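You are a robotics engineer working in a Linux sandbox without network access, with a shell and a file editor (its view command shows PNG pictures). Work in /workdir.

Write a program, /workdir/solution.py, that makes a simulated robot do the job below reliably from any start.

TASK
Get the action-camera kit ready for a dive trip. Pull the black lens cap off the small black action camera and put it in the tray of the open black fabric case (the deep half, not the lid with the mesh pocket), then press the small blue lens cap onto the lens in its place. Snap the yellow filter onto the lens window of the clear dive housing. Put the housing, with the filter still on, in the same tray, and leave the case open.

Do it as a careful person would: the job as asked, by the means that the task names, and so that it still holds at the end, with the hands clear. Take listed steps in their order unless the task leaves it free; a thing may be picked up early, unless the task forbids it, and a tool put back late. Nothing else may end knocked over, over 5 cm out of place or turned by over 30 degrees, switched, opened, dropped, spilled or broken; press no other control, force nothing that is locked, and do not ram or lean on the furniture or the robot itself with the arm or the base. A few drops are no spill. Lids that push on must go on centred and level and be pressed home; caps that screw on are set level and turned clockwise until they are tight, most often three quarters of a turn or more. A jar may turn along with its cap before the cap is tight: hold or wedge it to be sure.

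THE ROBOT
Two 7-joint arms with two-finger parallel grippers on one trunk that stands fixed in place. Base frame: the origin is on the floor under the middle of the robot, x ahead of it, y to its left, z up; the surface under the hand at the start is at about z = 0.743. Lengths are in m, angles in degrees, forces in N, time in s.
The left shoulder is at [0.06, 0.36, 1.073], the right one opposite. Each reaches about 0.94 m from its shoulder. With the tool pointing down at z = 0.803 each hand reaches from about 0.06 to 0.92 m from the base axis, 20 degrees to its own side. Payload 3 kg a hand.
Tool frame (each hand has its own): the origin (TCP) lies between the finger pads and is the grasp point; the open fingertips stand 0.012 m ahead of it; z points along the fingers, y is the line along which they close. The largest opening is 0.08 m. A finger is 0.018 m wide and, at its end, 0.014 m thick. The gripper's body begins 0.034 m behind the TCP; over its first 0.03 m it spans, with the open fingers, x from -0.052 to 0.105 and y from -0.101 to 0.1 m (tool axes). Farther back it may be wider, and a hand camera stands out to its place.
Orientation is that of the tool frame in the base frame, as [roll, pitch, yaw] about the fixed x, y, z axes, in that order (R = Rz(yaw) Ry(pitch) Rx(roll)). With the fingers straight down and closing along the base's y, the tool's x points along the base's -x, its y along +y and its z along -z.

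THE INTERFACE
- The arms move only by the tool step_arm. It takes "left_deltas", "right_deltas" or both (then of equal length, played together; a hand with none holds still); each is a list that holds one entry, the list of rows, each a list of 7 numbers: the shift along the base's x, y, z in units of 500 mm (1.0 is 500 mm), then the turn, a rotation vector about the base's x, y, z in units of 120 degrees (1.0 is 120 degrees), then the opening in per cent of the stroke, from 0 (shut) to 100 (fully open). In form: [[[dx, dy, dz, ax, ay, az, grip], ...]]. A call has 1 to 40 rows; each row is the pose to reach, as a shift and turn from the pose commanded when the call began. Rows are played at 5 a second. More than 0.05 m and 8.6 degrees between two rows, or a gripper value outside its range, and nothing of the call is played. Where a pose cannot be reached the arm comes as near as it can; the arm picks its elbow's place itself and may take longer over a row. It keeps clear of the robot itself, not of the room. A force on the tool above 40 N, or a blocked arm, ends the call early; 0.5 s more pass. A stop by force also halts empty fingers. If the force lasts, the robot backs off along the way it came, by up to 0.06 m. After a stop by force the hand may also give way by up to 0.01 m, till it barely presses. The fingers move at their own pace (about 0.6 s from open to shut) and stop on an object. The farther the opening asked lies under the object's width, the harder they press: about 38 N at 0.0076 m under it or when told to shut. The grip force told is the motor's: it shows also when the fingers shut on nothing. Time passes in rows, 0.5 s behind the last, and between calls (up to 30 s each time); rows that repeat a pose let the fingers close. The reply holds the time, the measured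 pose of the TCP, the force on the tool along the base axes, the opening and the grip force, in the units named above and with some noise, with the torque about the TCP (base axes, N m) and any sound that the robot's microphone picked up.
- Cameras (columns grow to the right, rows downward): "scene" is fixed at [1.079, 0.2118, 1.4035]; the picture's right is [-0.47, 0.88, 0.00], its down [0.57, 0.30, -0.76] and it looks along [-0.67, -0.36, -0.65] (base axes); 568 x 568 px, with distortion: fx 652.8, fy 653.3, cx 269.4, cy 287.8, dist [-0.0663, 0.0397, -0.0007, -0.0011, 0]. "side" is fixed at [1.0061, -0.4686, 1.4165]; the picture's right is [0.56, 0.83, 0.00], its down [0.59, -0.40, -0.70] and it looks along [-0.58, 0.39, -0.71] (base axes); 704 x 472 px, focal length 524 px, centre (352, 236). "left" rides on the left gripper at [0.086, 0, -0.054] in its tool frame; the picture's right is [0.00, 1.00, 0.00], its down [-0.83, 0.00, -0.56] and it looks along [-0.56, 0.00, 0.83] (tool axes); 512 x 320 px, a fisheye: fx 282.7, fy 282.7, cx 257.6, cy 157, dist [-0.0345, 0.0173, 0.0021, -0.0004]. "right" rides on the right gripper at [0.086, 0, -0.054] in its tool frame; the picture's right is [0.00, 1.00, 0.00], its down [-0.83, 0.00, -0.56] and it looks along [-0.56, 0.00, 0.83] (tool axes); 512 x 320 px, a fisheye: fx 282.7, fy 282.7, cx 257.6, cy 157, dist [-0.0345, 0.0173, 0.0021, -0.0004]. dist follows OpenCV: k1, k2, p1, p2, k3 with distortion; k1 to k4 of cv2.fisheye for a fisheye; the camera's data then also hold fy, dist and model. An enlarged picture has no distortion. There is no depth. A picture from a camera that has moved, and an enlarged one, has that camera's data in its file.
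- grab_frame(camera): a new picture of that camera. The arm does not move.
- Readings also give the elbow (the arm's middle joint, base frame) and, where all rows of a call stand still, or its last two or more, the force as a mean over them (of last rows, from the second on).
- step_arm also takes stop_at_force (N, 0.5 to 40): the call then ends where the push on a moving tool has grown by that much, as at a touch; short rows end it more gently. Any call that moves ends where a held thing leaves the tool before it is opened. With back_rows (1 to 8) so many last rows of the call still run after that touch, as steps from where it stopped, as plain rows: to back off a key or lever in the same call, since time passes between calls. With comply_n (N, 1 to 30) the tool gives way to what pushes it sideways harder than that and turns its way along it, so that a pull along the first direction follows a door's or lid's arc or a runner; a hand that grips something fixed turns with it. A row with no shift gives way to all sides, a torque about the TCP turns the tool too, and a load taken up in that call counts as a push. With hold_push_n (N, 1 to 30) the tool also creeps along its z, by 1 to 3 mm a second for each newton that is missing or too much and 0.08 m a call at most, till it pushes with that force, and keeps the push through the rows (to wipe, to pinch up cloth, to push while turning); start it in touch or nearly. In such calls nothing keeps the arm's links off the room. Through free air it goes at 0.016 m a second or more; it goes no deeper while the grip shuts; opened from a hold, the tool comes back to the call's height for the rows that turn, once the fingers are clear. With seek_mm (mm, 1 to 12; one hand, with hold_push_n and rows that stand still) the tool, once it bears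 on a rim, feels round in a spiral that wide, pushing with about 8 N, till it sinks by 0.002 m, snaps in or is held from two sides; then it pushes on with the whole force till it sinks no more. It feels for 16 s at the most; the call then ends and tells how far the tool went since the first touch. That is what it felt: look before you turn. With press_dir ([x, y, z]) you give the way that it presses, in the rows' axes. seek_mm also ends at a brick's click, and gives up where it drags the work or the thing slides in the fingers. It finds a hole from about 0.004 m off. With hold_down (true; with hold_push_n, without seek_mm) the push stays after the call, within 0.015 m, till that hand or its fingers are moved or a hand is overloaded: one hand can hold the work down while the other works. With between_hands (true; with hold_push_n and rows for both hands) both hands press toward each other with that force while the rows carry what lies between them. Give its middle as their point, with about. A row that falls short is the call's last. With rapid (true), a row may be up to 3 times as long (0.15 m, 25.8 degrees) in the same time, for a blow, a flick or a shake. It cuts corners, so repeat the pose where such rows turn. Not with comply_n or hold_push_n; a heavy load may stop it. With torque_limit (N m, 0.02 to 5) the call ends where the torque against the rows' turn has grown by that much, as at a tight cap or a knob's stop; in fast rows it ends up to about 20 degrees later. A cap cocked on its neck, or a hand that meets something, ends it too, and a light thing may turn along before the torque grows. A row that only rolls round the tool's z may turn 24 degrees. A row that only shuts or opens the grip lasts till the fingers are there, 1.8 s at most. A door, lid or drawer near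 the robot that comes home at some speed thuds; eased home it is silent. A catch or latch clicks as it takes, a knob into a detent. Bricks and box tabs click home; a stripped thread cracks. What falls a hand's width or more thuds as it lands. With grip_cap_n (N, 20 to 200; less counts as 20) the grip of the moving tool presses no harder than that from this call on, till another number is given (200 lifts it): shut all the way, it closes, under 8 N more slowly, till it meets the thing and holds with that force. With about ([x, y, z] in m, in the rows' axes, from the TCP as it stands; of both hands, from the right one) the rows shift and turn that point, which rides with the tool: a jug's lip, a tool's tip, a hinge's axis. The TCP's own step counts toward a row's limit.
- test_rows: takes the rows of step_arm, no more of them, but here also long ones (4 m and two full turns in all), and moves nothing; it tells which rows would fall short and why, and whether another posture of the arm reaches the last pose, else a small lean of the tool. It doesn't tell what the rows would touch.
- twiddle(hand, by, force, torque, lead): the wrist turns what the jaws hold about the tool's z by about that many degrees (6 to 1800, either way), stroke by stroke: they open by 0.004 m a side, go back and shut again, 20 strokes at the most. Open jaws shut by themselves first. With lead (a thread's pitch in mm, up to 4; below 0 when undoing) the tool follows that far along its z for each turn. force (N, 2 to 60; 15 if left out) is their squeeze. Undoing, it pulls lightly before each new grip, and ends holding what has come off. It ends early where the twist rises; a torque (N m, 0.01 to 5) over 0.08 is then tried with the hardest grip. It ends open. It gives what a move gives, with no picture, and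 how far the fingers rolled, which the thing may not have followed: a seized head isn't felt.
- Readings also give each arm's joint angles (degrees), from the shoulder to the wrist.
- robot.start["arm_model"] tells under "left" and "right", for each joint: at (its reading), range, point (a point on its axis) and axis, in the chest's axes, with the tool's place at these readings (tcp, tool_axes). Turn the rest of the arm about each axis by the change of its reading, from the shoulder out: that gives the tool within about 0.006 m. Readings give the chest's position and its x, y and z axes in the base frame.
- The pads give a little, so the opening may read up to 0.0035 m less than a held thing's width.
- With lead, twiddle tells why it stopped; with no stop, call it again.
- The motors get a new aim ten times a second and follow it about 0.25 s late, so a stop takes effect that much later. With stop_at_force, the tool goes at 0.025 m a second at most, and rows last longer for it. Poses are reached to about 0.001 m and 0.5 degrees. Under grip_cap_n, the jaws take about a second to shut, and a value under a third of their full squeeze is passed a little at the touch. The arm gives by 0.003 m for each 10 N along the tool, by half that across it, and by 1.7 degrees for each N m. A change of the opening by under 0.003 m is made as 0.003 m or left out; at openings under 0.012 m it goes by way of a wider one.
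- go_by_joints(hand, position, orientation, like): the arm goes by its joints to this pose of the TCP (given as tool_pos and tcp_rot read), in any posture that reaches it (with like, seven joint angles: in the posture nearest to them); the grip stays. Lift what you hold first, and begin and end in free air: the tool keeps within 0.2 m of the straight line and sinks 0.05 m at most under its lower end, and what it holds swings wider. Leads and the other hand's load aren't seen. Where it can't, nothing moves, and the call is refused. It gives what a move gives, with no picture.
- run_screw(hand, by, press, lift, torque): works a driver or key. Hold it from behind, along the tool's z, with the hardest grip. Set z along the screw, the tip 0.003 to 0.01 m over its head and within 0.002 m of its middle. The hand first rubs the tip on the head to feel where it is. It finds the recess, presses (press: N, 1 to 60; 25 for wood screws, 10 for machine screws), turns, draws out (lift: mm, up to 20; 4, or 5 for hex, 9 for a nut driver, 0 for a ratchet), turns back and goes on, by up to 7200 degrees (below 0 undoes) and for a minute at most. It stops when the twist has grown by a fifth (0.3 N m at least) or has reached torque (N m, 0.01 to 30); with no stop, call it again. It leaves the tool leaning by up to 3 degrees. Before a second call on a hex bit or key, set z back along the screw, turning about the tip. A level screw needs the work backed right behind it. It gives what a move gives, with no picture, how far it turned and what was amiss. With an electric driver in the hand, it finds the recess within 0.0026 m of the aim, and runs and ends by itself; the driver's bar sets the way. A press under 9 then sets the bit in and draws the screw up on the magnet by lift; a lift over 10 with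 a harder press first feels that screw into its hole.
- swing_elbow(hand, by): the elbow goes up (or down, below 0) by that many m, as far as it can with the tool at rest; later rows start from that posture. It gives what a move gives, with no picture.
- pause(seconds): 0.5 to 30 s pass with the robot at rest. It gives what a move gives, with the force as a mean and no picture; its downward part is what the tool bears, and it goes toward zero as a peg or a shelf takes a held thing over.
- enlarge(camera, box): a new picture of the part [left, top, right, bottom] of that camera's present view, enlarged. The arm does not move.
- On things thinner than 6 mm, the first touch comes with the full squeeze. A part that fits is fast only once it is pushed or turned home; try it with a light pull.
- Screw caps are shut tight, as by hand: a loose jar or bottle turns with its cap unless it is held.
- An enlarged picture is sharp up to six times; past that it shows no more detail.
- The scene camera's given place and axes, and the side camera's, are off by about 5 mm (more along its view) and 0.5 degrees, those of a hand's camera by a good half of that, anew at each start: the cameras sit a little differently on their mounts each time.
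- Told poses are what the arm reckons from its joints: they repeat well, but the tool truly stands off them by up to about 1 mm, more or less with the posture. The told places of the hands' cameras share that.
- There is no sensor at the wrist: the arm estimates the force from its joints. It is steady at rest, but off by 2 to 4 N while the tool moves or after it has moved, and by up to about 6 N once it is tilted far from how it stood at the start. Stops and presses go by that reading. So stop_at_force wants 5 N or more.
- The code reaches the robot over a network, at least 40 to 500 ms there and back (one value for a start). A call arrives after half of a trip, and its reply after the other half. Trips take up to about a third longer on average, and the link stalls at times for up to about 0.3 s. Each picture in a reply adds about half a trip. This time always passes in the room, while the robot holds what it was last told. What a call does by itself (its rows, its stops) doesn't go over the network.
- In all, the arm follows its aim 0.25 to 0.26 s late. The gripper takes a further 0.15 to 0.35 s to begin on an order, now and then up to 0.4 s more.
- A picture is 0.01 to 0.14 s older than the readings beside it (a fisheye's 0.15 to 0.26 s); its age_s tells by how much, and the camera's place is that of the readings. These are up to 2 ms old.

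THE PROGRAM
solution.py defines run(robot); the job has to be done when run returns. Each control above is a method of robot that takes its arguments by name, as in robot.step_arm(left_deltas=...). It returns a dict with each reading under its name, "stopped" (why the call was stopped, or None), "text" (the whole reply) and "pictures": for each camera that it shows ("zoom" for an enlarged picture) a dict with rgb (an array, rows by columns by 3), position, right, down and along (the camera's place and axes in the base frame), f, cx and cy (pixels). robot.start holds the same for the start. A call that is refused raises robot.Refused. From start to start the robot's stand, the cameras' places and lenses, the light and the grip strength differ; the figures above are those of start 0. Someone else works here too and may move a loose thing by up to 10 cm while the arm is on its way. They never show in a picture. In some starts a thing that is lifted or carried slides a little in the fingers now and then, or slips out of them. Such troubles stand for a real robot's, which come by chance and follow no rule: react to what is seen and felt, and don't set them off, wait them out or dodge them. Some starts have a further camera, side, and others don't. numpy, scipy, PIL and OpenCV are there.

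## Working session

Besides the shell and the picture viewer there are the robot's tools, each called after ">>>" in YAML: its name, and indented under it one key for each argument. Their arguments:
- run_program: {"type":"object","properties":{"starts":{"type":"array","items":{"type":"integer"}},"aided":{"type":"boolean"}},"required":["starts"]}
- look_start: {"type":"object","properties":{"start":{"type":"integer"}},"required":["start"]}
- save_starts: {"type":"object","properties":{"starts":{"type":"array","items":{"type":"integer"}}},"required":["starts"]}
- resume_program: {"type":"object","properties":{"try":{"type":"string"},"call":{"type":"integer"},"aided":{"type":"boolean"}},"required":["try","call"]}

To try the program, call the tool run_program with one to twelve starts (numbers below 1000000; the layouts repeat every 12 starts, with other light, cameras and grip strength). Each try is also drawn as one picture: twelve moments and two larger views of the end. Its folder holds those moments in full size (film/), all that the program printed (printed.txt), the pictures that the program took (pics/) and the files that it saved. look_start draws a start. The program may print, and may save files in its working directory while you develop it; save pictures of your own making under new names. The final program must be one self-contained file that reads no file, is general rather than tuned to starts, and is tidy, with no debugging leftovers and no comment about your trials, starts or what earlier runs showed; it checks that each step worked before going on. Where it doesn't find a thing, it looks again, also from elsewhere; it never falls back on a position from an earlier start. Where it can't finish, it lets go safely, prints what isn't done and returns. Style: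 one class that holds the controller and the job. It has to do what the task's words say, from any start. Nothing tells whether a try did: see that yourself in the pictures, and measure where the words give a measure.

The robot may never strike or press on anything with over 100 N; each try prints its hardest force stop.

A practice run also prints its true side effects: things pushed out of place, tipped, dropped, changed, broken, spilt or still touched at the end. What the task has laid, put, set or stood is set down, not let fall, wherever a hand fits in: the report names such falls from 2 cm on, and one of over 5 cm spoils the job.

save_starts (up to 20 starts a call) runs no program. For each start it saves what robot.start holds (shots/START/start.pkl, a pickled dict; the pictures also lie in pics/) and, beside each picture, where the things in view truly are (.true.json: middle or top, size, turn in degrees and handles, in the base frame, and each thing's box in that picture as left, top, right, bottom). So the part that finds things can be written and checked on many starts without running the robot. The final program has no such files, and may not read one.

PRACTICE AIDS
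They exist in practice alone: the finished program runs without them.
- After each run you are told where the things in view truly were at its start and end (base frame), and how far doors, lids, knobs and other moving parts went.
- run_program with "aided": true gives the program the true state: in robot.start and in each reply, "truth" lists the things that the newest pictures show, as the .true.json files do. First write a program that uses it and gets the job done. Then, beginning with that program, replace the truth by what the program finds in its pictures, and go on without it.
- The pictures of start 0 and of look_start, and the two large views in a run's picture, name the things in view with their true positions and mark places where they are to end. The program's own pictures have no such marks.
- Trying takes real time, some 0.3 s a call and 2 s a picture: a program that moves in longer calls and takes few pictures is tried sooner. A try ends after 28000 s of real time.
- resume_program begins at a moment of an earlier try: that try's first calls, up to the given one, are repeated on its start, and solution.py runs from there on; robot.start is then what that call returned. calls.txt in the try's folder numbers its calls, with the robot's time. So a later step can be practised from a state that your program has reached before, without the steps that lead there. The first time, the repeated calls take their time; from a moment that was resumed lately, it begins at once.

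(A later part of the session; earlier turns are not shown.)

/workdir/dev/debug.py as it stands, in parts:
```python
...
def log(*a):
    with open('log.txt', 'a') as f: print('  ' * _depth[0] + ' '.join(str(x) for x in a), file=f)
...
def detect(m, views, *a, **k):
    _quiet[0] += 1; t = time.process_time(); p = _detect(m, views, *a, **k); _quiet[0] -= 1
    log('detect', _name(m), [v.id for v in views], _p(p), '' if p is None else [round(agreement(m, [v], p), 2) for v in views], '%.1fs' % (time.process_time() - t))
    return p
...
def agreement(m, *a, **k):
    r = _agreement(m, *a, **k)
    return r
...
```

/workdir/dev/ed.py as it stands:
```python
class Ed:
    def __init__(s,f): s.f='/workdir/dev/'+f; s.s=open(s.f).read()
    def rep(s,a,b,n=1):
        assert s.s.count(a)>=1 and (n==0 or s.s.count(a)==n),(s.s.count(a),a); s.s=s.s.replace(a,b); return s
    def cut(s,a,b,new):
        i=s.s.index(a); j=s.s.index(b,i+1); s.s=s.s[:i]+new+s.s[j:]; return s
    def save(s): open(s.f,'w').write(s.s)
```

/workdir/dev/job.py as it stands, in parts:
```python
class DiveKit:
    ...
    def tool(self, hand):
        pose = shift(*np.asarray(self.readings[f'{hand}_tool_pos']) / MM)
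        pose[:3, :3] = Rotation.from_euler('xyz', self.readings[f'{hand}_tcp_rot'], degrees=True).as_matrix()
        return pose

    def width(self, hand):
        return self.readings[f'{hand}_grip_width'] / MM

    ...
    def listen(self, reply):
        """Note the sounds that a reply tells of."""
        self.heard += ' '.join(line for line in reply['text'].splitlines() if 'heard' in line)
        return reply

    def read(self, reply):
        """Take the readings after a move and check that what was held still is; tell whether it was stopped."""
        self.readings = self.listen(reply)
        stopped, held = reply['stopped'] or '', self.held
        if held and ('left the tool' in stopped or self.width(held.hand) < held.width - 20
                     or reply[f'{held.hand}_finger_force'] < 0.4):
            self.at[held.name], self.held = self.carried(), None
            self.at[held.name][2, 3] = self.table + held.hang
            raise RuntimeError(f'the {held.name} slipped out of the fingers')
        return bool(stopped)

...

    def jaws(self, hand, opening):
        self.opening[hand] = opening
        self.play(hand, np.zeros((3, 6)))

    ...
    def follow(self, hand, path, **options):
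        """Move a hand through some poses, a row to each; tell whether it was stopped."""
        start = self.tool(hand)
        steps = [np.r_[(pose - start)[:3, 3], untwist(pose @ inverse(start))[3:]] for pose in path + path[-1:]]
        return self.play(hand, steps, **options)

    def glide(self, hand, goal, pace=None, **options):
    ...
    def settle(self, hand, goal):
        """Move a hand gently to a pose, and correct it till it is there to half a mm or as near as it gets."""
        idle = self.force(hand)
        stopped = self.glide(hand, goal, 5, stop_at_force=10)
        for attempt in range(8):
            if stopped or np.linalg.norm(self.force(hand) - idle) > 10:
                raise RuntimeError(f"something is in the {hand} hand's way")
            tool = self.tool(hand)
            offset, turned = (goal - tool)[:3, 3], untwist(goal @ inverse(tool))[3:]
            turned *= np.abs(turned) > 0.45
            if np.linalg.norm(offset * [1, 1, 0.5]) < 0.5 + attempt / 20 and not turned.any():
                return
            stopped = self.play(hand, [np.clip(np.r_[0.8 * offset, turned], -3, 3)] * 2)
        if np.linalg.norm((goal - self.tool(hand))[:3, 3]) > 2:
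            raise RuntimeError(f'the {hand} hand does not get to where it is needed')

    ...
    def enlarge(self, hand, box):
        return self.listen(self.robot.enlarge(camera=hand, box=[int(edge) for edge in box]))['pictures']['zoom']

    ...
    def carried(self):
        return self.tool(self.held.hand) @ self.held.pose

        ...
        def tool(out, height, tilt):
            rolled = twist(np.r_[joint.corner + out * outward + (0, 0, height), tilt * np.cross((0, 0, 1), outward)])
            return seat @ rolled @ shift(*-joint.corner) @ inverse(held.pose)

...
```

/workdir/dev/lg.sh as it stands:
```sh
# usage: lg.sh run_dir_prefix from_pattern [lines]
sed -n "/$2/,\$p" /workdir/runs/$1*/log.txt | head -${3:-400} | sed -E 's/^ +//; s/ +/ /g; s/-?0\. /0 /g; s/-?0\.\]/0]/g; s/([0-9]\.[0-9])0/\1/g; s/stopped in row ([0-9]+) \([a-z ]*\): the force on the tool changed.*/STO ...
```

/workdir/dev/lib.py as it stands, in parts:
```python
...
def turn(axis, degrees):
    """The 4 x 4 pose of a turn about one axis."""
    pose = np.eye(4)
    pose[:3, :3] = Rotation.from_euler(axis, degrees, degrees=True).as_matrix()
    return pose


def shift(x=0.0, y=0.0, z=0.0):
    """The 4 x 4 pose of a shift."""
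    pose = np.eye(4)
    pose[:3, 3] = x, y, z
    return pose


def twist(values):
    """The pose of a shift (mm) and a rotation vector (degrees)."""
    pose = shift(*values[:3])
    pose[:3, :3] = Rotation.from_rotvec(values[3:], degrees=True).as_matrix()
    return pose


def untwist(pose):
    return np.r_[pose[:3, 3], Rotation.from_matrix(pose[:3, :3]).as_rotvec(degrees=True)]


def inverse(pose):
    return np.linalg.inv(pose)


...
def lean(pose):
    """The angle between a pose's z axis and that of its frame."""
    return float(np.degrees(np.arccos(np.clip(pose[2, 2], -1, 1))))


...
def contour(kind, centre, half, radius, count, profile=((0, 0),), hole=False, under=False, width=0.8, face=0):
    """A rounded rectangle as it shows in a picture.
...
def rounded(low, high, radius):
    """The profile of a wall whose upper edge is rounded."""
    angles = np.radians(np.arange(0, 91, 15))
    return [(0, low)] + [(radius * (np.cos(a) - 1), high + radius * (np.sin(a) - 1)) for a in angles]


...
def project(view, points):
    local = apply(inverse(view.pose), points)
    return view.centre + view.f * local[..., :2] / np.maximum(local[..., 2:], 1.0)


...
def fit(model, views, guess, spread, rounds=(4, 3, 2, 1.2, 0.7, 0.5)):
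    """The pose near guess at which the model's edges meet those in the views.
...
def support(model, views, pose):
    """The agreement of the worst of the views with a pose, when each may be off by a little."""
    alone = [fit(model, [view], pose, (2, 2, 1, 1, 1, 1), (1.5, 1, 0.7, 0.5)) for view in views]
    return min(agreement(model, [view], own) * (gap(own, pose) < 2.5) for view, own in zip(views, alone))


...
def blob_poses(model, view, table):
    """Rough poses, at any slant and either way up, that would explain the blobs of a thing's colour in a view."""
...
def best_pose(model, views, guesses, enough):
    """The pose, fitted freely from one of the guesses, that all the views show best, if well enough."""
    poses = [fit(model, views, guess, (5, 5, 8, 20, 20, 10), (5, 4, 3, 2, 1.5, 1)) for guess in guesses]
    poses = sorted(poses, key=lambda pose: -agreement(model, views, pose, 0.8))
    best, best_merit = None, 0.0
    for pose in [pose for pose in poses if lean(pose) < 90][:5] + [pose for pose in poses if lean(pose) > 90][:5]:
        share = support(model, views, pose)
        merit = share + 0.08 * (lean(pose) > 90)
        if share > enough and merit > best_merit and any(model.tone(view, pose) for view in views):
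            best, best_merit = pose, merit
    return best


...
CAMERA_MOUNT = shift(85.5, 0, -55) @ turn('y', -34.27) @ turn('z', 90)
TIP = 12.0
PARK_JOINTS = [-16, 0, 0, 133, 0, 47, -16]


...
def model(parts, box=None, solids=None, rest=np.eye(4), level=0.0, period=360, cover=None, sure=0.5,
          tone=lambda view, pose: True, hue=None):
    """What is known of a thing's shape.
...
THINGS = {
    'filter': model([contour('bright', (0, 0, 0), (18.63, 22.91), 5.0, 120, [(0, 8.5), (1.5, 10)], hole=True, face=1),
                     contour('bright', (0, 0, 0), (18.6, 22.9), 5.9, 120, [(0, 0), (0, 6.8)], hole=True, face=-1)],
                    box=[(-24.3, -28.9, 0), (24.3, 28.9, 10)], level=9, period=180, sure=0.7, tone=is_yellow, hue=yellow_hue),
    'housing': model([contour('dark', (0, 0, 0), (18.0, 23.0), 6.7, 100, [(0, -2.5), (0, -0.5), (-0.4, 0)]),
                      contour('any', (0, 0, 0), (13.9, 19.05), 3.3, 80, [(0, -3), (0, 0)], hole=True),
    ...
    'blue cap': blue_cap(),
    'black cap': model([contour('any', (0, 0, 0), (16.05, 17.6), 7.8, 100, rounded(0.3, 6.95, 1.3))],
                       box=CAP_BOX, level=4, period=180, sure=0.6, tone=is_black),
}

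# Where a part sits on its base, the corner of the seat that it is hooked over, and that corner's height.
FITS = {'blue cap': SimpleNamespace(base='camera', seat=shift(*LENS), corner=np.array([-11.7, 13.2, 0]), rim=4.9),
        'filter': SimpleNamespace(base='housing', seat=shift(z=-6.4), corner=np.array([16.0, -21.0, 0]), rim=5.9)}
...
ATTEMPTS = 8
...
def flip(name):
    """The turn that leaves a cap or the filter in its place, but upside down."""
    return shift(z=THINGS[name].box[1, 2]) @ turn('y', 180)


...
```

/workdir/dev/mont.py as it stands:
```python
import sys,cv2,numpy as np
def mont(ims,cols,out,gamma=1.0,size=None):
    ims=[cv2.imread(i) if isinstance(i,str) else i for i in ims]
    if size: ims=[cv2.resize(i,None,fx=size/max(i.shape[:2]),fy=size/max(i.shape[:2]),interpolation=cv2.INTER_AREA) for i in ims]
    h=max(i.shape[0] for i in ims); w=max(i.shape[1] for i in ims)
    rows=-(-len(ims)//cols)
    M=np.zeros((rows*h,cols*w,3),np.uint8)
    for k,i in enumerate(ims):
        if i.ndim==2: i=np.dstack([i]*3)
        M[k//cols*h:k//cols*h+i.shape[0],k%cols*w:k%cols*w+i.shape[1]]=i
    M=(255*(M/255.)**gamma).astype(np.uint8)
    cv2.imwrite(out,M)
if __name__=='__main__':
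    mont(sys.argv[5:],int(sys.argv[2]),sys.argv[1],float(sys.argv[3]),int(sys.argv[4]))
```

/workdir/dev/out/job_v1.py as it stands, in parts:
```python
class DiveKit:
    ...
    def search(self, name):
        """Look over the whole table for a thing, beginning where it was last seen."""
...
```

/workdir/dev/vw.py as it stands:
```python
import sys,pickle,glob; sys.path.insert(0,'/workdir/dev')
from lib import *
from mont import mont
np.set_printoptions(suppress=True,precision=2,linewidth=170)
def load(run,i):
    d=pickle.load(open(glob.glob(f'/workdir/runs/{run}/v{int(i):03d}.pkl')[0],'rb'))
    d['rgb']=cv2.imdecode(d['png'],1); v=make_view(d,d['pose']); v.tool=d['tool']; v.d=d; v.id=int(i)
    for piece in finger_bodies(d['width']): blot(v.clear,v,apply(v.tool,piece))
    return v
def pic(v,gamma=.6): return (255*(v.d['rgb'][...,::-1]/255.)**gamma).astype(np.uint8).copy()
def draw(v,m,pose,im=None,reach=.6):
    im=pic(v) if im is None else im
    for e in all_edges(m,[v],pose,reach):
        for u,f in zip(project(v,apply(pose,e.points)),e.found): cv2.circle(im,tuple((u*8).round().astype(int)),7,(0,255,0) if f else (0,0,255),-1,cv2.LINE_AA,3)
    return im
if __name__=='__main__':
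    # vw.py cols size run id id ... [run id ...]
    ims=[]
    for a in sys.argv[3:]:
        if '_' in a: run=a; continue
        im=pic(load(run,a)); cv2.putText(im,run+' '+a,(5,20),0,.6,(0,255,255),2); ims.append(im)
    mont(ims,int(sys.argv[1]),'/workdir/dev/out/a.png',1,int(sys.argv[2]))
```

```bash
cd /workdir && sh dev/lg.sh 026_start14 "#68 " 26 200; echo; sh dev/lg.sh 026_start13 "#135 " 16 200; grep -n -A3 "^7[2-6] " runs/026_start14/calls.txt | cut -c1-200 | head -12
```

```text
#68 t133 r [ -0.8 -0.3 -40.9 0.3 -0.1 0.3] -> (646.8 -40.2 805.0 | h-28.0 t-0.6,0.3) F [0.8 -0.2 0.4] w42.8/43 g 0.1 
#69 view 13 right
confirm black cap 13 True (647.67 -39.83 746.87 | h62.08 t0.19,-0.11) d [ 0.5 -0.4 -0.6 0 0 0.2] agree 1.0
> settle right (647.62 -39.86 759.87 | h-27.92 t-0.11,0.19)
#70 t136 r [ 0.8 0.3 -45.1 0.1 0.5 0.1] G -> (646.9 -39.8 759.9 | h-27.9 t-0.1,0.3) F [1.4 -1.4 2.9] w42.8/43 g 0.0 
#71 t137 r [ 0.6 0 0 0 0 0 ] -> (647.8 -39.5 759.8 | h-27.9 t-0.1,0.3) F [0.7 -1.4 2.4] w42.8/43 g 0.0 
#72 view 14 right
confirm black cap 14 True (647.74 -39.7 746.71 | h62.05 t0.17,-0.12) d [ 0.2 0 -0.2 0 0 0 ] agree 0.99
#73 t139 r [0 0 0 0 0 0] -> (647.8 -39.6 760.0 | h-27.9 t-0.1,0.3) F [0.8 -1.4 2.5] w27.4/27 g 2.1 
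> set_down (758.08 -69.67 749.52 | h105.37 t0.92,-0.61)
!! RuntimeError the black cap slipped out of the fingers
!! RuntimeError the black cap slipped out of the fingers
> stow_cap
> locate case
> measure case (780.36 -35.04 781.79 | h15.38 t0.61,0.92) 100
#75 t141 r [ 0 0 40.6 0 0 0 ] -> (648.0 -39.7 838.1 | h-27.9 t0.2,0.0) F [1.7 -0.9 0.3] w27.2/27 g 2.3 stopped in row 1 (right hand): the held thing left the tool; the commanded pose is now the measur
!! RuntimeError the right hand was stopped on its way
!! RuntimeError the right hand was stopped on its way
!! RuntimeError the right hand was stopped on its way
> stow_cap
> locate case
> measure case (780.36 -35.04 781.79 | h15.38 t0.61,0.92) -50
#76 t142 r [ 0 0 8.5 0 0 0 ] -> (648.1 -39.9 846.2 | h-27.9 t0.2,-0.1) F [0.6 -0.6 -1.1] w27.2/27 g 3.0 
#77 t144 r [103.2 10 79.8 0 -0.2 17.9] -> (751.0 -29.6 926.6 | h-9.7 t0.3,0.1) F [-0.3 -1.3 -0.4] w27.2/27 g 2.6 
#78 view 15 right
detect case [15] (779.68 -33.98 782.97 | h14.98 t0.64,0.02) [0.66] 3.0s

#135 t268 r [ -0.8 149.4 0.2 84.9 -35.2 35.4] -> (479.2 -150.4 963.0 | h90.02 t-44.9,45.1) F [1.3 0.0 0.8] w30.1/30 g 2.7 
#136 t270 r [ 0.8 150.4 0.1 0.1 -0.1 -0.2] -> (479.7 0.3 963.6 | h90.28 t-45.1,44.9) F [1.1 1.5 0.8] w30.1/30 g 1.3 
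#137 view 34 right
fit model [34] (480.37 3.98 963.11 | h-88.8 t44.1,-45.78) d [ 0.58 0.39 -1.49 0.54 2.51 0.69] agree [0.69]
#138 t272 l [ -1.4 -102.6 -0.4 -0.2 0 -0.2] -> (479.3 47.8 962.9 | h89.76 t44.9,-45.1) F [0.8 -0.5 -1.6] w79.8/80 g 0.1 
> settle left (479.38 17.52 962.78 | h89.66 t45.08,-44.92)
#139 t275 l [ 0.1 -30.3 -0.1 0.3 0.2 0.2] G -> (479.0 17.7 962.8 | h89.54 t45.3,-44.7) F [0.4 0.0 -1.8] w79.8/80 g 0.0 
#140 t277 l [0 0 0 0 0 0] -> (479.0 17.3 962.5 | h89.86 t45.6,-44.4) F [1.5 -0.6 -0.2] w23.7/27 g 18.0 stopped in row 3 (left hand): the held thing left the tool; the commanded pose is now the measure
#141 t279 r [0 0 0 0 0 0] -> (480.3 -0.5 963.4 | h90.14 t-45.9,44.1) F [0.5 1.0 0.3] w80.0/80 g 0.0 
#142 t281 r [ 0 -150 0 0 0 0] -> (479.9 -150.8 963.9 | h90.14 t-45.9,44.1) F [1.5 1.7 -0.1] w80.0/80 g 0.0 
#143 t283 l [ 0 150 0 0 0 0] -> (478.9 167.3 962.7 | h89.9 t45.6,-44.4) F [2.3 -1.0 -2.0] w27.8/27 g 2.4 
#144 t289 r [ 0 -149.7 -0.8 -84.8 35.8 -35.9] -> (480.0 -300.3 962.8 | h-0.0 t-0.1,-0.1) F [0.0 1.4 0.2] w80.0/80 g 0.0 
!! RuntimeError the blue cap slipped out of the fingers
!! RuntimeError the blue cap slipped out of the fingers
!! RuntimeError the blue cap slipped out of the fingers
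> mate blue cap
72:72 137.0 s enlarge
73:73 138.7 s step_arm
74:74 140.2 s step_arm
75:75 141.1 s step_arm
76:76 142.1 s step_arm
77-77 143.5 s step_arm
78-78 143.5 s enlarge
79-79 148.5 s step_arm
```

```bash
cd /workdir && cat > solution.py <<'E'
def run(robot):
    def show(r):
        print(r['t'], r['right_tool_pos'], r['right_grip_width'], r['right_finger_force'], r['stopped'])
    show(robot.start)
    robot.enlarge(camera='right', box=[176,160,336,320])
    for i in range(3): show(robot.pause(seconds=0.5))
    g=27.1/.8
    for i in range(3):
        show(robot.step_arm(right_deltas=[[[0,0,.04,0,0,0,g],[0,0,.08,0,0,0,g],[0,0,.08,0,0,0,g]]]))
        show(robot.step_arm(right_deltas=[[[0,0,-.04,0,0,0,g],[0,0,-.08,0,0,0,g],[0,0,-.08,0,0,0,g]]]))
    robot.enlarge(camera='right', box=[176,160,336,320])
    for w in (24,21,18):
        g=w/.8
        show(robot.step_arm(right_deltas=[[[0,0,0,0,0,0,g]]*3]))
        show(robot.step_arm(right_deltas=[[[0,0,.04,0,0,0,g],[0,0,.08,0,0,0,g],[0,0,.08,0,0,0,g]]]))
        show(robot.step_arm(right_deltas=[[[0,0,-.04,0,0,0,g],[0,0,-.08,0,0,0,g],[0,0,-.08,0,0,0,g]]]))
        robot.enlarge(camera='right', box=[176,160,336,320])
E
```

```text
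(no output)
```

>>> resume_program:
  try: "026_start14"
  call: 74
  aided: true

```text
start 14: the program ran to its end; ended at 161 s after 23 calls; force stops 0; side effects: none; picture: runs/027_start14/film.png
truly, at the start (base frame, m): action camera middle [0.661, -0.129, 0.764], turned -88.0 degrees; clear dive housing middle [0.612, 0.067, 0.769], turned -85.0 degrees; black storage case tray top [0.781, -0.034, 0.752], turned -75.0 degrees; yellow dive filter middle [0.598, 0.207, 0.752], turned -85.0 degrees; camera power button middle [0.671, -0.149, 0.774], slid to -0.0 (shut 0.0, open 0.001); blue storage case zip middle [0.741, 0.356, 0.773], slid to 0.104 (shut 0.104, open 0.0); black lens cap middle [0.651, -0.113, 0.778], turned -88.0 degrees; camera record button middle [0.637, -0.146, 0.759], slid to -0.0 (shut 0.0, open 0.001); camera battery door middle [0.661, -0.163, 0.76], turned to 0.2 degrees (shut 0.0, open 90.0); housing latch middle [0.616, 0.11, 0.76], turned to -0.0 degrees (shut 0.0, open 80.0); mount thumb screw middle [0.696, -0.15, 0.763], turned to 0.0 degrees (shut 0.0, open 180.0); tilting camera mount middle [0.693, -0.127, 0.763], turned -88.0 degrees; housing thumb screw middle [0.581, 0.078, 0.763], turned to 0.0 degrees (shut 0.0, open 180.0); housing record button middle [0.65, 0.087, 0.763], slid to -0.0 (shut 0.0, open 0.003); mount buckle middle [0.708, -0.128, 0.764], turned to 0.0 degrees (shut 0.0, open 50.0); fitted adhesive base middle [0.714, -0.127, 0.765], turned -91.0 degrees
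truly, at the end (base frame, m): action camera middle [0.661, -0.129, 0.764], turned -88.0 degrees; clear dive housing middle [0.612, 0.067, 0.769], turned -85.0 degrees; black storage case tray top [0.781, -0.034, 0.752], turned -75.0 degrees; black lens cap middle [0.646, -0.043, 0.75], turned -31.0 degrees; black storage case zip middle [0.706, 0.0, 0.773], slid to 0.0 (shut 0.104, open 0.0); tilting camera mount middle [0.693, -0.127, 0.763], turned -88.0 degrees; mount buckle middle [0.708, -0.128, 0.764], turned to 0.1 degrees (shut 0.0, open 50.0); camera record button middle [0.637, -0.147, 0.759], slid to -0.0 (shut 0.0, open 0.001); fitted adhesive base middle [0.715, -0.126, 0.765], turned -91.0 degrees; camera power button middle [0.671, -0.149, 0.774], slid to -0.0 (shut 0.0, open 0.001); blue lens cap middle [0.539, -0.04, 0.75], turned -85.0 degrees; housing back door middle [0.62, 0.068, 0.749], turned to -0.0 degrees (shut 0.0, open 150.0); housing buckle middle [0.572, 0.053, 0.763], turned to 0.0 degrees (shut 0.0, open -50.0); mount thumb screw middle [0.697, -0.15, 0.763], turned to 0.0 degrees (shut 0.0, open 180.0); battery door slide lock middle [0.671, -0.162, 0.772], slid to -0.0 (shut 0.0, open 0.005); camera battery door middle [0.662, -0.163, 0.76], turned to 0.2 degrees (shut 0.0, open 90.0)
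truly, parts that move: camera power button slides from 0 (shut) to 1 (open) mm: -0 at the start, -0 to -0 on the way, -0 at the end; blue storage case zip slides from 104 (shut) to 0 (open) mm: 104 at the start, 104 to 104 on the way, 104 at the end; camera record button slides from 0 (shut) to 1 (open) mm: -0 at the start, -0 to -0 on the way, -0 at the end; camera battery door turns from 0 (shut) to 90 (open) degrees: 0.2 at the start, 0.2 to 0.2 on the way, 0.2 at the end; housing latch turns from 0 (shut) to 80 (open) degrees: -0 at the start, -0 to -0 on the way, -0 at the end; mount thumb screw turns from 0 (shut) to 180 (open) degrees: 0 at the start, 0 to 0 on the way, 0 at the end; housing thumb screw turns from 0 (shut) to 180 (open) degrees: 0 at the start, 0 to 0 on the way, 0 at the end; housing record button slides from 0 (shut) to 3 (open) mm: -0 at the start, -0 to -0 on the way, -0 at the end
140.2 [0.6483, -0.0397, 0.806] 0.0272 2.0 stopped in row 3 (right hand): the held thing left the tool; the commanded pose is now the measured one
141.4 [0.6483, -0.0398, 0.8058] 0.0272 2.0 None
142.4 [0.6483, -0.0398, 0.8058] 0.0272 2.4 None
143.5 [0.6483, -0.0397, 0.8058] 0.0272 3.0 None
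144.1 [0.6481, -0.0388, 0.8233] 0.0272 2.6 stopped in row 1 (right hand): the held thing left the tool; the commanded pose is now the measured one
145.3 [0.6484, -0.0389, 0.783] 0.0272 2.9 None
146.4 [0.6488, -0.0391, 0.8234] 0.0272 2.5 None
147.6 [0.6481, -0.0393, 0.7824] 0.0272 2.4 None
148.8 [0.6484, -0.0396, 0.8231] 0.0272 2.7 None
149.9 [0.6484, -0.0393, 0.7835] 0.0272 3.1 None
151.4 [0.6484, -0.0392, 0.7836] 0.0244 4.4 None
152.5 [0.6483, -0.0393, 0.8229] 0.0244 4.9 None
153.7 [0.6484, -0.039, 0.7828] 0.0244 4.4 None
154.8 [0.6485, -0.0391, 0.7828] 0.0213 0.3 stopped in row 3 (right hand): the held thing left the tool; the commanded pose is now the measured one
155.9 [0.6488, -0.0393, 0.8227] 0.0213 0.0 None
157.1 [0.6483, -0.0387, 0.7824] 0.0213 0.0 None
158.4 [0.6482, -0.0387, 0.7828] 0.0182 0.0 None
159.5 [0.6486, -0.0393, 0.8233] 0.0182 0.1 None
160.7 [0.6483, -0.0392, 0.7826] 0.0182 0.0 None
```

```bash
cd /workdir/dev && python3 - <<'E'
from ed import Ed
Ed('lib.py').rep('''def inverse(pose):''','''def step_to(start, goal):
    """The shift (mm) and the turn (degrees), both along the frame's axes, that lead from one pose to another."""
    return np.r_[(goal - start)[:3, 3], untwist(goal @ inverse(start))[3:]]


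def stepped(start, step):
    """The pose to which such a step leads."""
    pose = twist(step) @ start
    pose[:3, 3] = start[:3, 3] + step[:3]
    return pose


def inverse(pose):''').save()
Ed('job.py').cut('''    def read(self, reply):''','''    def jaws(self''','''    def feels(self, hand):
        """Tell whether a hand's fingers press on anything, giving a soft thing time to spring back against them."""
        for _ in range(2):
            if self.readings[f'{hand}_finger_force'] < 0.7:
                self.readings = self.listen(self.robot.pause(seconds=0.5))
        return self.readings[f'{hand}_finger_force'] >= 0.7

    def read(self, reply):
        """Take the readings after a move and check that what was held still is; give why the move was stopped."""
        self.readings, held = self.listen(reply), self.held
        if held and (self.width(held.hand) < held.width - 20 or not self.feels(held.hand)):
            self.at[held.name], self.held = self.carried(), None
            self.at[held.name][2, 3] = self.table + held.hang
            raise RuntimeError(f'the {held.name} slipped out of the fingers')
        return reply['stopped'] or ''

    def play(self, hand, steps, **options):
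        """Play shifts and turns (mm, degrees) from the present aim; tell whether the hand was stopped.

        The arm also halts when a soft thing stirs in the fingers. The rest of the way is then played anew.
        """
        grip = float(np.clip(self.opening[hand] / 0.8, 0, 100))
        path = [stepped(self.tool(hand), step) for step in steps]
        for _ in range(ATTEMPTS):
            rows = [(step / ROW_UNITS).tolist() + [grip] for step in steps]
            stopped = self.read(self.robot.step_arm(**{f'{hand}_deltas': [rows]}, **options))
            if 'left the tool' not in stopped:
                break
            steps = [step_to(self.tool(hand), pose) for pose in path]
            steps = steps[int(np.argmin(np.linalg.norm(np.multiply(steps, [1, 1, 1, 6, 6, 6]), axis=1))):]
        return bool(stopped)

''').rep('''        start = self.tool(hand)
        steps = [np.r_[(pose - start)[:3, 3], untwist(pose @ inverse(start))[3:]] for pose in path + path[-1:]]
        return self.play(hand, steps, **options)
''','''        return self.play(hand, [step_to(self.tool(hand), pose) for pose in path + path[-1:]], **options)
''').rep('''            tool = self.tool(hand)
            offset, turned = (goal - tool)[:3, 3], untwist(goal @ inverse(tool))[3:]
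''','''            offset, turned = np.split(step_to(self.tool(hand), goal), 2)
''').save()
Ed('lib.py').rep('''TIP = 12.0
''','''TIP = 12.0
ROW_UNITS = np.array([500, 500, 500, 120, 120, 120])
''').save()
E
sh /workdir/dev/lg.sh 026_start12 "#105 " 22 190;  sh /workdir/dev/lg.sh 026_start15 "#112 " 30 190 | grep -v "^#"
```

```text
#105 t207 r [-27.2 -19.8 -58. 0 0.2 39.9] -> (723.0 -175.0 847.7 | h139.9 t0.1,0.1) F [-1.4 -0.2 0.9] w36.3/37 g 0.2 
#106 view 23 right
detect black cap [23] (718.53 -169.64 747.87 | h100.26 t0.09,-0.04) [0.85] 0.4s
#107 t210 r [ -3.8 1.3 0.2 0.1 0 -39.9] -> (719.4 -173.6 848.1 | h100.0 t0.0,0.0) F [0.7 1.0 0.3] w36.3/37 g 0.1 
#108 view 24 right
fit black cap [23 24] (719.2 -169.9 749.05 | h100.16 t0.11,-0.04) d [-0.37 -0.61 1.19 0 -0.02 -0.1 ] agree [0.88 0.73]
support 0.84
< measure [ns(id=23),ns(id=24)]
< locate [ns(id=23),ns(id=24)]
> is_in_tray black cap
< is_in_tray False
> plan black cap [(720.74 -173.18 754.99 | h8.48 t-0.2,-0.2),(720.74 -173.18 754.99 | h98.47 t-0.2,0.2),(720.74 -173.18 754.99 | h-171.52 t0.2,0.2),(720.74 -173.18 754.99 | h-81.53 t0.2,-0.2
< plan ns(name=black cap,hand=right,grasp=(0.0 0.0 15.5 | h-90.0 t-0.0,0.0),goal=(720.74 -173.18 754.99 | h98.47 t-0.2,0.2),cost=49.0272501741292)
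> take ns(name=black cap,hand=right,grasp=(0.0 0.0 15.5 | h-90.0 t-0.0,0.0),goal=(720.74 -173.18 754.99 | h98.47 t-0.2,0.2),cost=49.0272501741292)
#109 t213 r [ -0.2 3.7 -0.2 0.1 0.1 -89.8] -> (718.5 -169.9 847.7 | h10.1 t-0.2,-0.1) F [0.1 0.7 -1.4] w42.2/43 g 0.0 
#110 t214 r [ 0.7 0 -38.1 0.2 0.2 0.1] -> (719.1 -169.7 809.8 | h10.2 t-0.1,-0.1) F [-0.2 -0.5 -1.1] w42.2/43 g 0.1 
#111 view 25 right
confirm black cap 25 True (724.21 -172.84 748.55 | h99.54 t0.11,-0.02) d [-3.8 -4.4 -0.5 0 0 -0.6] agree 0.83
> settle right (724.21 -172.87 764.05 | h9.54 t-0.02,0.11)
#112 t218 r [ 5.1 -3.2 -45.7 0.2 0.1 -0.7] G -> (724.3 -173.6 764.9 | h9.7 t0.0,0.4) F [0.0 0.1 0.3] w42.2/43 g 0.0 stopped in row 11 (right hand): the force on the tool passed its limit at 
!! RuntimeError something is in the right hand's way
!! RuntimeError something is in the right hand's way
fit case [25 26] (752.73 -179.28 772.92 | h5.54 t-0.39,-0.2) d [-0.19 0.18 -1.05 0.43 0.06 0.1 ] agree [0.66 0.77]
support 0.69
< measure [ns(id=25),ns(id=26)]
< locate [ns(id=25),ns(id=26)]
> locate black cap
> measure black cap (725.56 -211.26 736.69 | h6.34 t-0.39,-0.42) 100
detect black cap [27] (718.53 -208.08 733.07 | h6.6 t-0.12,-0.06) [0.89] 0.3s
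fit black cap [27 28] (719.28 -208.9 734.48 | h6.17 t-0.21,0.05) d [ 0.65 -0.9 1.41 0.12 0.08 -0.43] agree [0.81 0.78]
support 0.76
< measure [ns(id=27),ns(id=28)]
< locate [ns(id=27),ns(id=28)]
> is_in_tray black cap
< is_in_tray False
> plan black cap [(724.38 -210.27 741.73 | h5.54 t-0.39,-0.2),(724.38 -210.27 741.73 | h95.54 t-0.2,0.39),(724.38 -210.27 741.73 | h-174.46 t0.39,0.2),(724.38 -210.27 741.73 | h-84.46 t0.2,-
< plan ns(name=black cap,hand=right,grasp=(-0.0 0.0 15.5 | h-0.0 t-0.0,0.0),goal=(724.38 -210.27 741.73 | h5.54 t-0.39,-0.2),cost=59.32597127244026)
> take ns(name=black cap,hand=right,grasp=(-0.0 0.0 15.5 | h-0.0 t-0.0,0.0),goal=(724.38 -210.27 741.73 | h5.54 t-0.39,-0.2),cost=59.32597127244026)
confirm black cap 29 True (726.82 -211.75 734.44 | h5.95 t-0.23,0.05) d [ 7.2 -3.6 0 0 0 -0.2] agree 0.68
> settle right (726.88 -211.76 749.94 | h5.95 t0.23,0.05)
!! RuntimeError something is in the right hand's way
```

```bash
cd /workdir && grep -h -E "fit black cap|confirm black" runs/02[56]*/log.txt /dev/null | wc -l; for d in runs/025* runs/026*; do echo $d $(grep -E "fit black cap" $d/log.txt | sed -E 's/.*cap \[([0-9]+), ([0-9]+)\] \(([0-9]+)\.[0-9]+ (-?[0-9]+)\.[0-9]+ ([0-9.]+).*/\1,\2@\3,\4,\5/') table $(grep -E "^ *table" $d/log.txt | awk '{print $2}' | cut -c1-5); done; python3 dev/vw.py 4 330 026_start12 23 24 25 11 026_start15 27 28 29 026_start14 48
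```

```text
52
runs/025_start10 11,12@668,79,738.32 17,18@734,-48,743.31 table 737.9
runs/025_start11 11,12@667,4,745.62 21,22@717,-6,745.93 27,28@795,-23,752.08 table 746.6
runs/025_start9 15,16@670,-86,749.31 21,22@721,-203,756.27 table 750.1
runs/026_start12 11,12@605,-149,747.89 17,18@720,-170,749.83 23,24@719,-169,749.05 28,29@720,-172,753.50 table 747.9
runs/026_start13 11,12@602,-103,743.13 17,18@727,-148,749.86 table 743.0
runs/026_start14 11,12@647,-40,747.49 23,24@640,-105,750.66 33,34@615,51,752.60 38,39@618,41,737.38 40,41@612,43,744.53 45,46@950,-290,745.81 50,51@949,-286,741.85 54,55@948,-288,744.38 60,61@949,-290,745.69 65,66@949,-291,746.90 69,70@949,-288,740.84 78,79@949,-292,745.98 table 746.6
runs/026_start15 15,16@601,-170,735.29 21,22@722,-208,735.33 27,28@719,-208,734.48 32,33@709,-179,771.61 34,35@720,-213,740.92 table 733.9
```

View /workdir/dev/out/a.png

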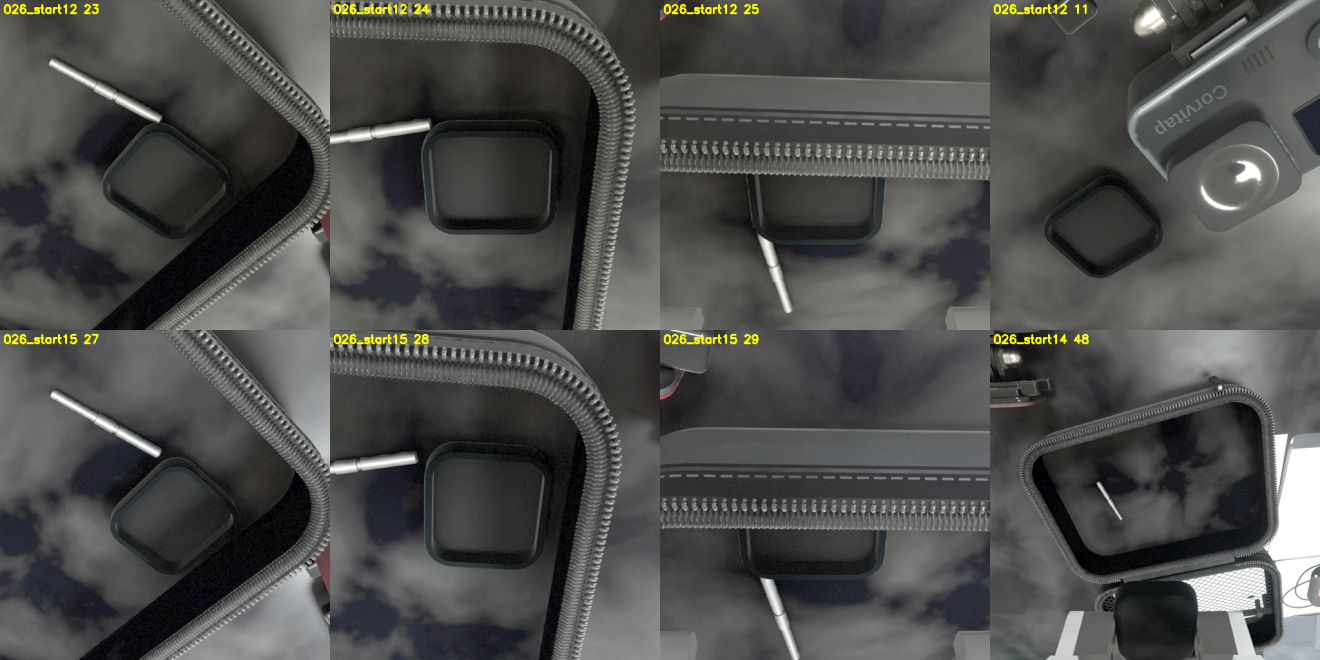

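```bash
cd /workdir/dev && python3 - <<'E'
from ed import Ed
Ed('lib.py').rep('''    'black cap': model([contour('any', (0, 0, 0), (16.05, 17.6), 7.8, 100, rounded(0.3, 6.95, 1.3))],
''','''    'black cap': model([contour('any', (0, 0, 0), (16.05, 17.6), 7.8, 100, rounded(0.3, 6.95, 1.3)),
                        contour('bright', (0, 0, 0), (14.0, 15.55), 5.8, 120, face=-1)],
''').save()
E
cat > t16.py <<'E'
# replays the measure step offline on logged view pairs
import sys,re,glob; from vw import *
from multiprocessing import Pool
def P(s):
    m=re.search(r'\(([-\d.]+) ([-\d.]+) ([-\d.]+) \| h([-\d.]+) t([-\d.]+),([-\d.]+)\)',s); x,y,z,h,a,b=map(float,m.groups())
    return shift(x,y,z)@turn('z',h)@turn('y',-a)@turn('x',b)
def cases(name,pat):
    out=[]
    for d in sorted(glob.glob('/workdir/runs/'+pat)):
        try: L=open(d+'/log.txt').read().split('\n')
        except: continue
        rough=None
        for l in L:
            s=l.strip()
            if s.startswith('detect '+name): rough=None if 'None' in s else P(s)
            m=re.match(r'fit '+name+r' \[(\d+), (\d+)\]',s)
            if m and rough is not None: out.append((d.split('/')[-1],int(m[1]),int(m[2]),rough,P(s))); rough=None
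    return out
def ground(v,p):
    at=v.d['at']
    if 'case' in at:
        l=(inverse(at['case'])@p)[:3,3]
        if abs(l[0])<55 and abs(l[1])<75: return 'T',l[2]+31.5
    return 't',p[2,3]-v.d['table']
def one(c):
    run,a,b,rough,old=c; views=[load(run,a),load(run,b)]
    p=refine(name,views,rough,views[0].d['table'])
    if p is None: return f'{run[1:3]}/{run[9:]}:{a} None',True
    g,z=ground(views[0],p); L=lean(p); s=support(THINGS[name],views,p)
    return f'{run[1:3]}/{run[9:]}:{a} {g}{z:.1f}({ground(views[0],old)[1]:.1f}) L{L:.0f} s{s:.2f}', (2<abs(z)<20 or 3<L<177 or s<.8)
if __name__=='__main__':
    name=sys.argv[1]
    with Pool(8) as pool: r=pool.map(one,cases(name,sys.argv[2]))
    print(len(r),'; '.join(t for t,odd in r if odd or len(sys.argv)>3))
E
cat >> lib.py <<'E'


def refine(name, views, rough, table):
    """A thing's pose, near a rough one, that all the views bear out, or None."""
    thing = THINGS[name]
    pose = fit(thing, views, rough, (3, 3, 3, 1, 1, 3), (3, 2.5, 2, 2))
    if name not in PARTS:
        return pose if support(thing, views, pose) > thing.sure else None
    sight = rough[:3, 3] - views[0].pose[:3, 3]
    guesses = [guess @ way for guess in (pose, rough, shift(*sight * 7 / sight[2]) @ rough)
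               for way in (np.eye(4), flip(name))]
    pose = best_pose(thing, views, guesses, 0.9 if thing.hue else thing.sure)
    if pose is None and thing.hue:
        return best_pose(thing, views, [*guesses, *blob_poses(thing, views[1], table)], thing.sure)
    return pose
E
python3 - <<'E'
from ed import Ed
Ed('lib.py').rep('''
# Where a part sits on its base''','''PARTS = ('black cap', 'blue cap', 'filter')

# Where a part sits on its base''').save()
E
nproc; time OMP_NUM_THREADS=1 python3 t16.py 'black cap' '02[0-6]*' all
```

```text
2
42 20/5:13 t1.4(-1.7) L8 s0.72; 20/5:19 T-3.0(-2.8) L8 s0.65; 20/5:21 T1.6(1.6) L2 s0.81; 20/6:13 t-1.5(-1.4) L8 s0.73; 20/6:19 T1.4(1.3) L3 s0.92; 20/7:13 t-0.9(-0.8) L0 s0.92; 20/7:19 T0.7(0.4) L6 s0.91; 21/7:13 t-0.3(-0.3) L1 s0.84; 21/7:19 T0.3(0.4) L3 s0.91; 21/8:13 t0.8(-0.9) L8 s0.77; 21/8:19 T-1.2(-1.9) L4 s0.67; 21/8:21 T0.9(0.8) L1 s0.76; 25/10:11 t0.3(0.4) L1 s0.87; 25/10:17 T-1.1(-1.0) L4 s0.70; 25/11:11 t-0.7(-1.0) L8 s0.89; 25/11:21 t-0.9(-0.7) L1 s0.82; 25/11:27 T1.6(1.6) L1 s0.72; 25/9:15 t-0.5(-0.9) L1 s0.84; 25/9:21 T-1.7(-1.5) L3 s0.80; 26/12:11 t-0.1(-0.0) L3 s0.90; 26/12:17 T7.1(-5.0) L177 s0.75; 26/12:23 T5.8(-5.9) L179 s0.71; 26/12:28 T2.7(1.7) L2 s0.81; 26/13:11 t-0.1(0.0) L11 s0.77; 26/13:17 T0.2(-0.4) L4 s0.79; 26/14:11 t0.4(0.8) L2 s0.85; 26/14:23 None; 26/14:33 None; 26/14:38 None; 26/14:40 None; 26/14:45 t-0.6(-0.8) L11 s0.65; 26/14:50 None; 26/14:54 None; 26/14:60 None; 26/14:65 t-0.2(0.3) L8 s0.67; 26/14:69 t-0.5(-5.8) L4 s0.69; 26/14:78 None; 26/15:15 t1.0(1.3) L1 s0.87; 26/15:21 T5.2(-6.5) L178 s0.70; 26/15:27 T-6.0(-7.3) L4 s0.80; 26/15:32 None; 26/15:34 T2.3(2.5) L4 s0.89
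real	0m12.644s
user	0m24.126s
sys	0m0.380s
```

```bash
cd /workdir/dev && cat > out/q.py <<'E'
import sys; sys.path.insert(0,'/workdir/dev')
from t16 import *
name='black cap'; ims=[]
for run,a,b,rough,old in cases(name,'026_start1[25]'):
    if a not in (11,23,27): continue
    views=[load(run,a),load(run,b)]; g,z=ground(views[0],rough)
    sight=rough[:3,3]-views[0].pose[:3,3]
    p=fit(THINGS[name],views,shift(*sight*-z/sight[2])@rough@flip(name),(3,3,1,1,1,3),(4,3,2,1.2,.8))
    print(run,a,ground(views[0],p),[round(agreement(THINGS[name],[v],p),2) for v in views])
    for v in views:
        c=project(v,p[:3,3]).astype(int); im=draw(v,THINGS[name],p,pic(v,.45)); ims.append(im[max(c[1]-150,0):c[1]+150,max(c[0]-150,0):c[0]+150].copy())
mont(ims,3,'/workdir/dev/out/a.png',1,380)
E
python3 out/q.py
```

```text
026_start12 11 ('t', np.float64(6.641256776044656)) [0.37, 0.64]
026_start12 23 ('T', np.float64(6.100924055260407)) [0.7, 0.69]
026_start15 27 ('T', np.float64(5.915664307011525)) [0.66, 0.65]
```

View /workdir/dev/out/a.png

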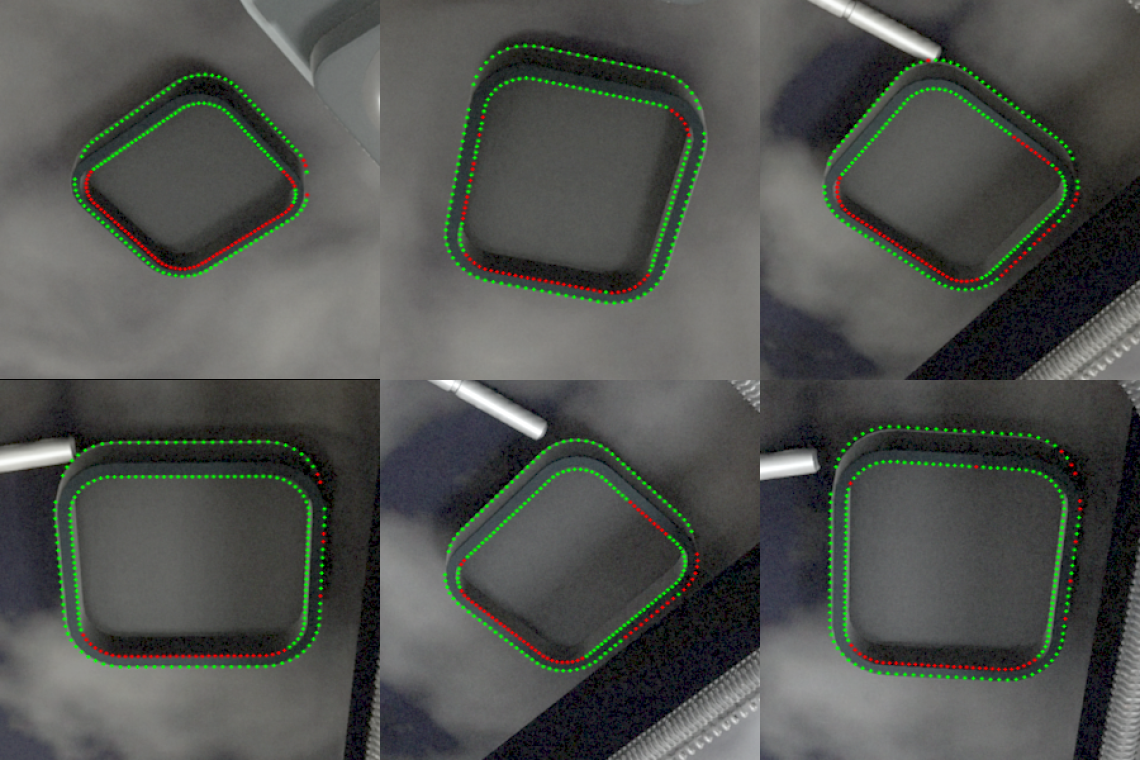

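```bash
cd /workdir/dev && python3 - <<'E'
from ed import Ed
Ed('lib.py').rep("contour('bright', (0, 0, 0), (14.0, 15.55)","contour('any', (0, 0, 0), (14.0, 15.55)").rep('''    poses = [fit(model, views, guess, (5, 5, 8, 20, 20, 10), (5, 4, 3, 2, 1.5, 1)) for guess in guesses]
''','''    slant = 20 if model.hue else 1
    poses = [fit(model, views, guess, (5, 5, 8, slant, slant, 10), (5, 4, 3, 2, 1.5, 1)) for guess in guesses]
''').save()
E
export OMP_NUM_THREADS=1; python3 t16.py 'black cap' '02[0-6]*' all;  python3 t16.py 'blue cap' '02[0-6]*'; python3 t16.py 'filter' '02[0-6]*'
```

```text
42 20/5:13 t0.8(-1.7) L0 s0.72; 20/5:19 None; 20/5:21 T1.5(1.6) L0 s0.80; 20/6:13 t-1.5(-1.4) L0 s0.85; 20/6:19 T1.5(1.3) L0 s0.92; 20/7:13 t-0.9(-0.8) L0 s0.93; 20/7:19 T0.5(0.4) L0 s0.73; 21/7:13 t-0.4(-0.3) L0 s0.85; 21/7:19 T0.4(0.4) L0 s0.93; 21/8:13 t0.1(-0.9) L0 s0.71; 21/8:19 T-1.4(-1.9) L0 s0.69; 21/8:21 T0.9(0.8) L0 s0.76; 25/10:11 t0.1(0.4) L0 s0.83; 25/10:17 T-1.1(-1.0) L0 s0.73; 25/11:11 t-1.1(-1.0) L0 s0.82; 25/11:21 t-0.8(-0.7) L0 s0.86; 25/11:27 T1.5(1.6) L0 s0.71; 25/9:15 t-0.4(-0.9) L0 s0.82; 25/9:21 T-1.6(-1.5) L0 s0.81; 26/12:11 t6.9(-0.0) L179 s0.92; 26/12:17 T6.8(-5.0) L179 s0.84; 26/12:23 T6.0(-5.9) L179 s0.88; 26/12:28 T9.0(1.7) L179 s0.86; 26/13:11 t-0.3(0.0) L0 s0.81; 26/13:17 T-0.3(-0.4) L1 s0.66; 26/14:11 t0.9(0.8) L0 s0.82; 26/14:23 None; 26/14:33 None; 26/14:38 None; 26/14:40 None; 26/14:45 t-0.0(-0.8) L0 s0.68; 26/14:50 t-1.0(-4.8) L0 s0.64; 26/14:54 t0.6(-2.3) L0 s0.63; 26/14:60 t1.2(-1.0) L0 s0.69; 26/14:65 t2.1(0.3) L0 s0.68; 26/14:69 t0.4(-5.8) L0 s0.65; 26/14:78 t-0.8(-0.7) L0 s0.66; 26/15:15 t7.9(1.3) L179 s0.83; 26/15:21 T5.4(-6.5) L179 s0.85; 26/15:27 T5.8(-7.3) L179 s0.85; 26/15:32 None; 26/15:34 T9.4(2.5) L179 s0.80
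39 20/5:34 t28.8(29.2) L3 s0.98; 20/6:32 t27.2(27.6) L3 s0.98; 20/7:29 t28.4(28.8) L4 s1.00; 21/7:29 t29.2(29.7) L4 s1.00; 21/7:32 t28.5(29.0) L3 s1.00; 21/8:31 t29.6(30.0) L4 s0.99; 21/8:34 t27.7(28.5) L5 s0.98; 25/9:34 t6.3(1.0) L178 s0.94; 26/12:46 t7.1(1.1) L179 s0.99; 26/12:60 t28.5(28.2) L4 s0.99; 26/12:63 t27.6(27.2) L4 s0.99; 26/15:47 t28.5(28.9) L3 s1.00
52 20/7:40 t-2.5(-1.4) L3 s0.83; 26/12:90 t-2.0(-1.4) L4 s0.88
```

```bash
cd /workdir/dev && cat > out/q.py <<'E'
import sys; sys.path.insert(0,'/workdir/dev')
from t16 import *
name='filter'; ims=[]; T=THINGS[name]
for run,a,b,rough,old in cases(name,'02[06]_start*'):
    if (run,a) not in (('020_start7',40),('026_start12',90)): continue
    views=[load(run,a),load(run,b)]; tb=views[0].d['table']
    p=refine(name,views,rough,tb)
    print(run,tb,untwist(rough),untwist(p))
    for v in views:
        q=detect(T,[v],tb,9); q=fit(T,[v],q,(2,2,5,5,5,2),(1,.7,.5)); print(untwist(q),agreement(T,[v],q), v.d['hand'],v.pose[:3,3])
        c=project(v,p[:3,3]).astype(int); im=draw(v,T,p,pic(v,.8)); r=int(v.f*40/np.linalg.norm(v.pose[:3,3]-p[:3,3])); ims.append(im[max(c[1]-r,0):c[1]+r,max(c[0]-r,0):c[0]+r].copy())
mont(ims,4,'/workdir/dev/out/a.png',1,380)
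E
python3 out/q.py
```

```text
020_start7 735.0419538955452 [590.67 119.96 734.71  -0.03   0.02   2.43] [591.62 120.8  732.49   2.62  -1.33   3.68]
[590.61 119.97 734.82   0.     0.16   2.45] 1.0 left [536.35 131.3  881.86]
[590.48 121.28 733.93  -0.04   0.23   2.38] 1.0 left [520.33 120.08 854.15]
026_start12 747.934504229901 [ 612.2  -120.93  747.67    0.09   -0.03    1.69] [ 613.59 -119.96  745.92    2.35   -3.18    1.75]
[ 612.2  -120.93  747.68    0.18   -0.03    1.72] 1.0 right [ 546.93 -172.53  893.62]
[ 613.18 -119.67  748.28   -0.2    -0.14 -178.28] 1.0 right [ 527.2  -120.53  894.57]
```

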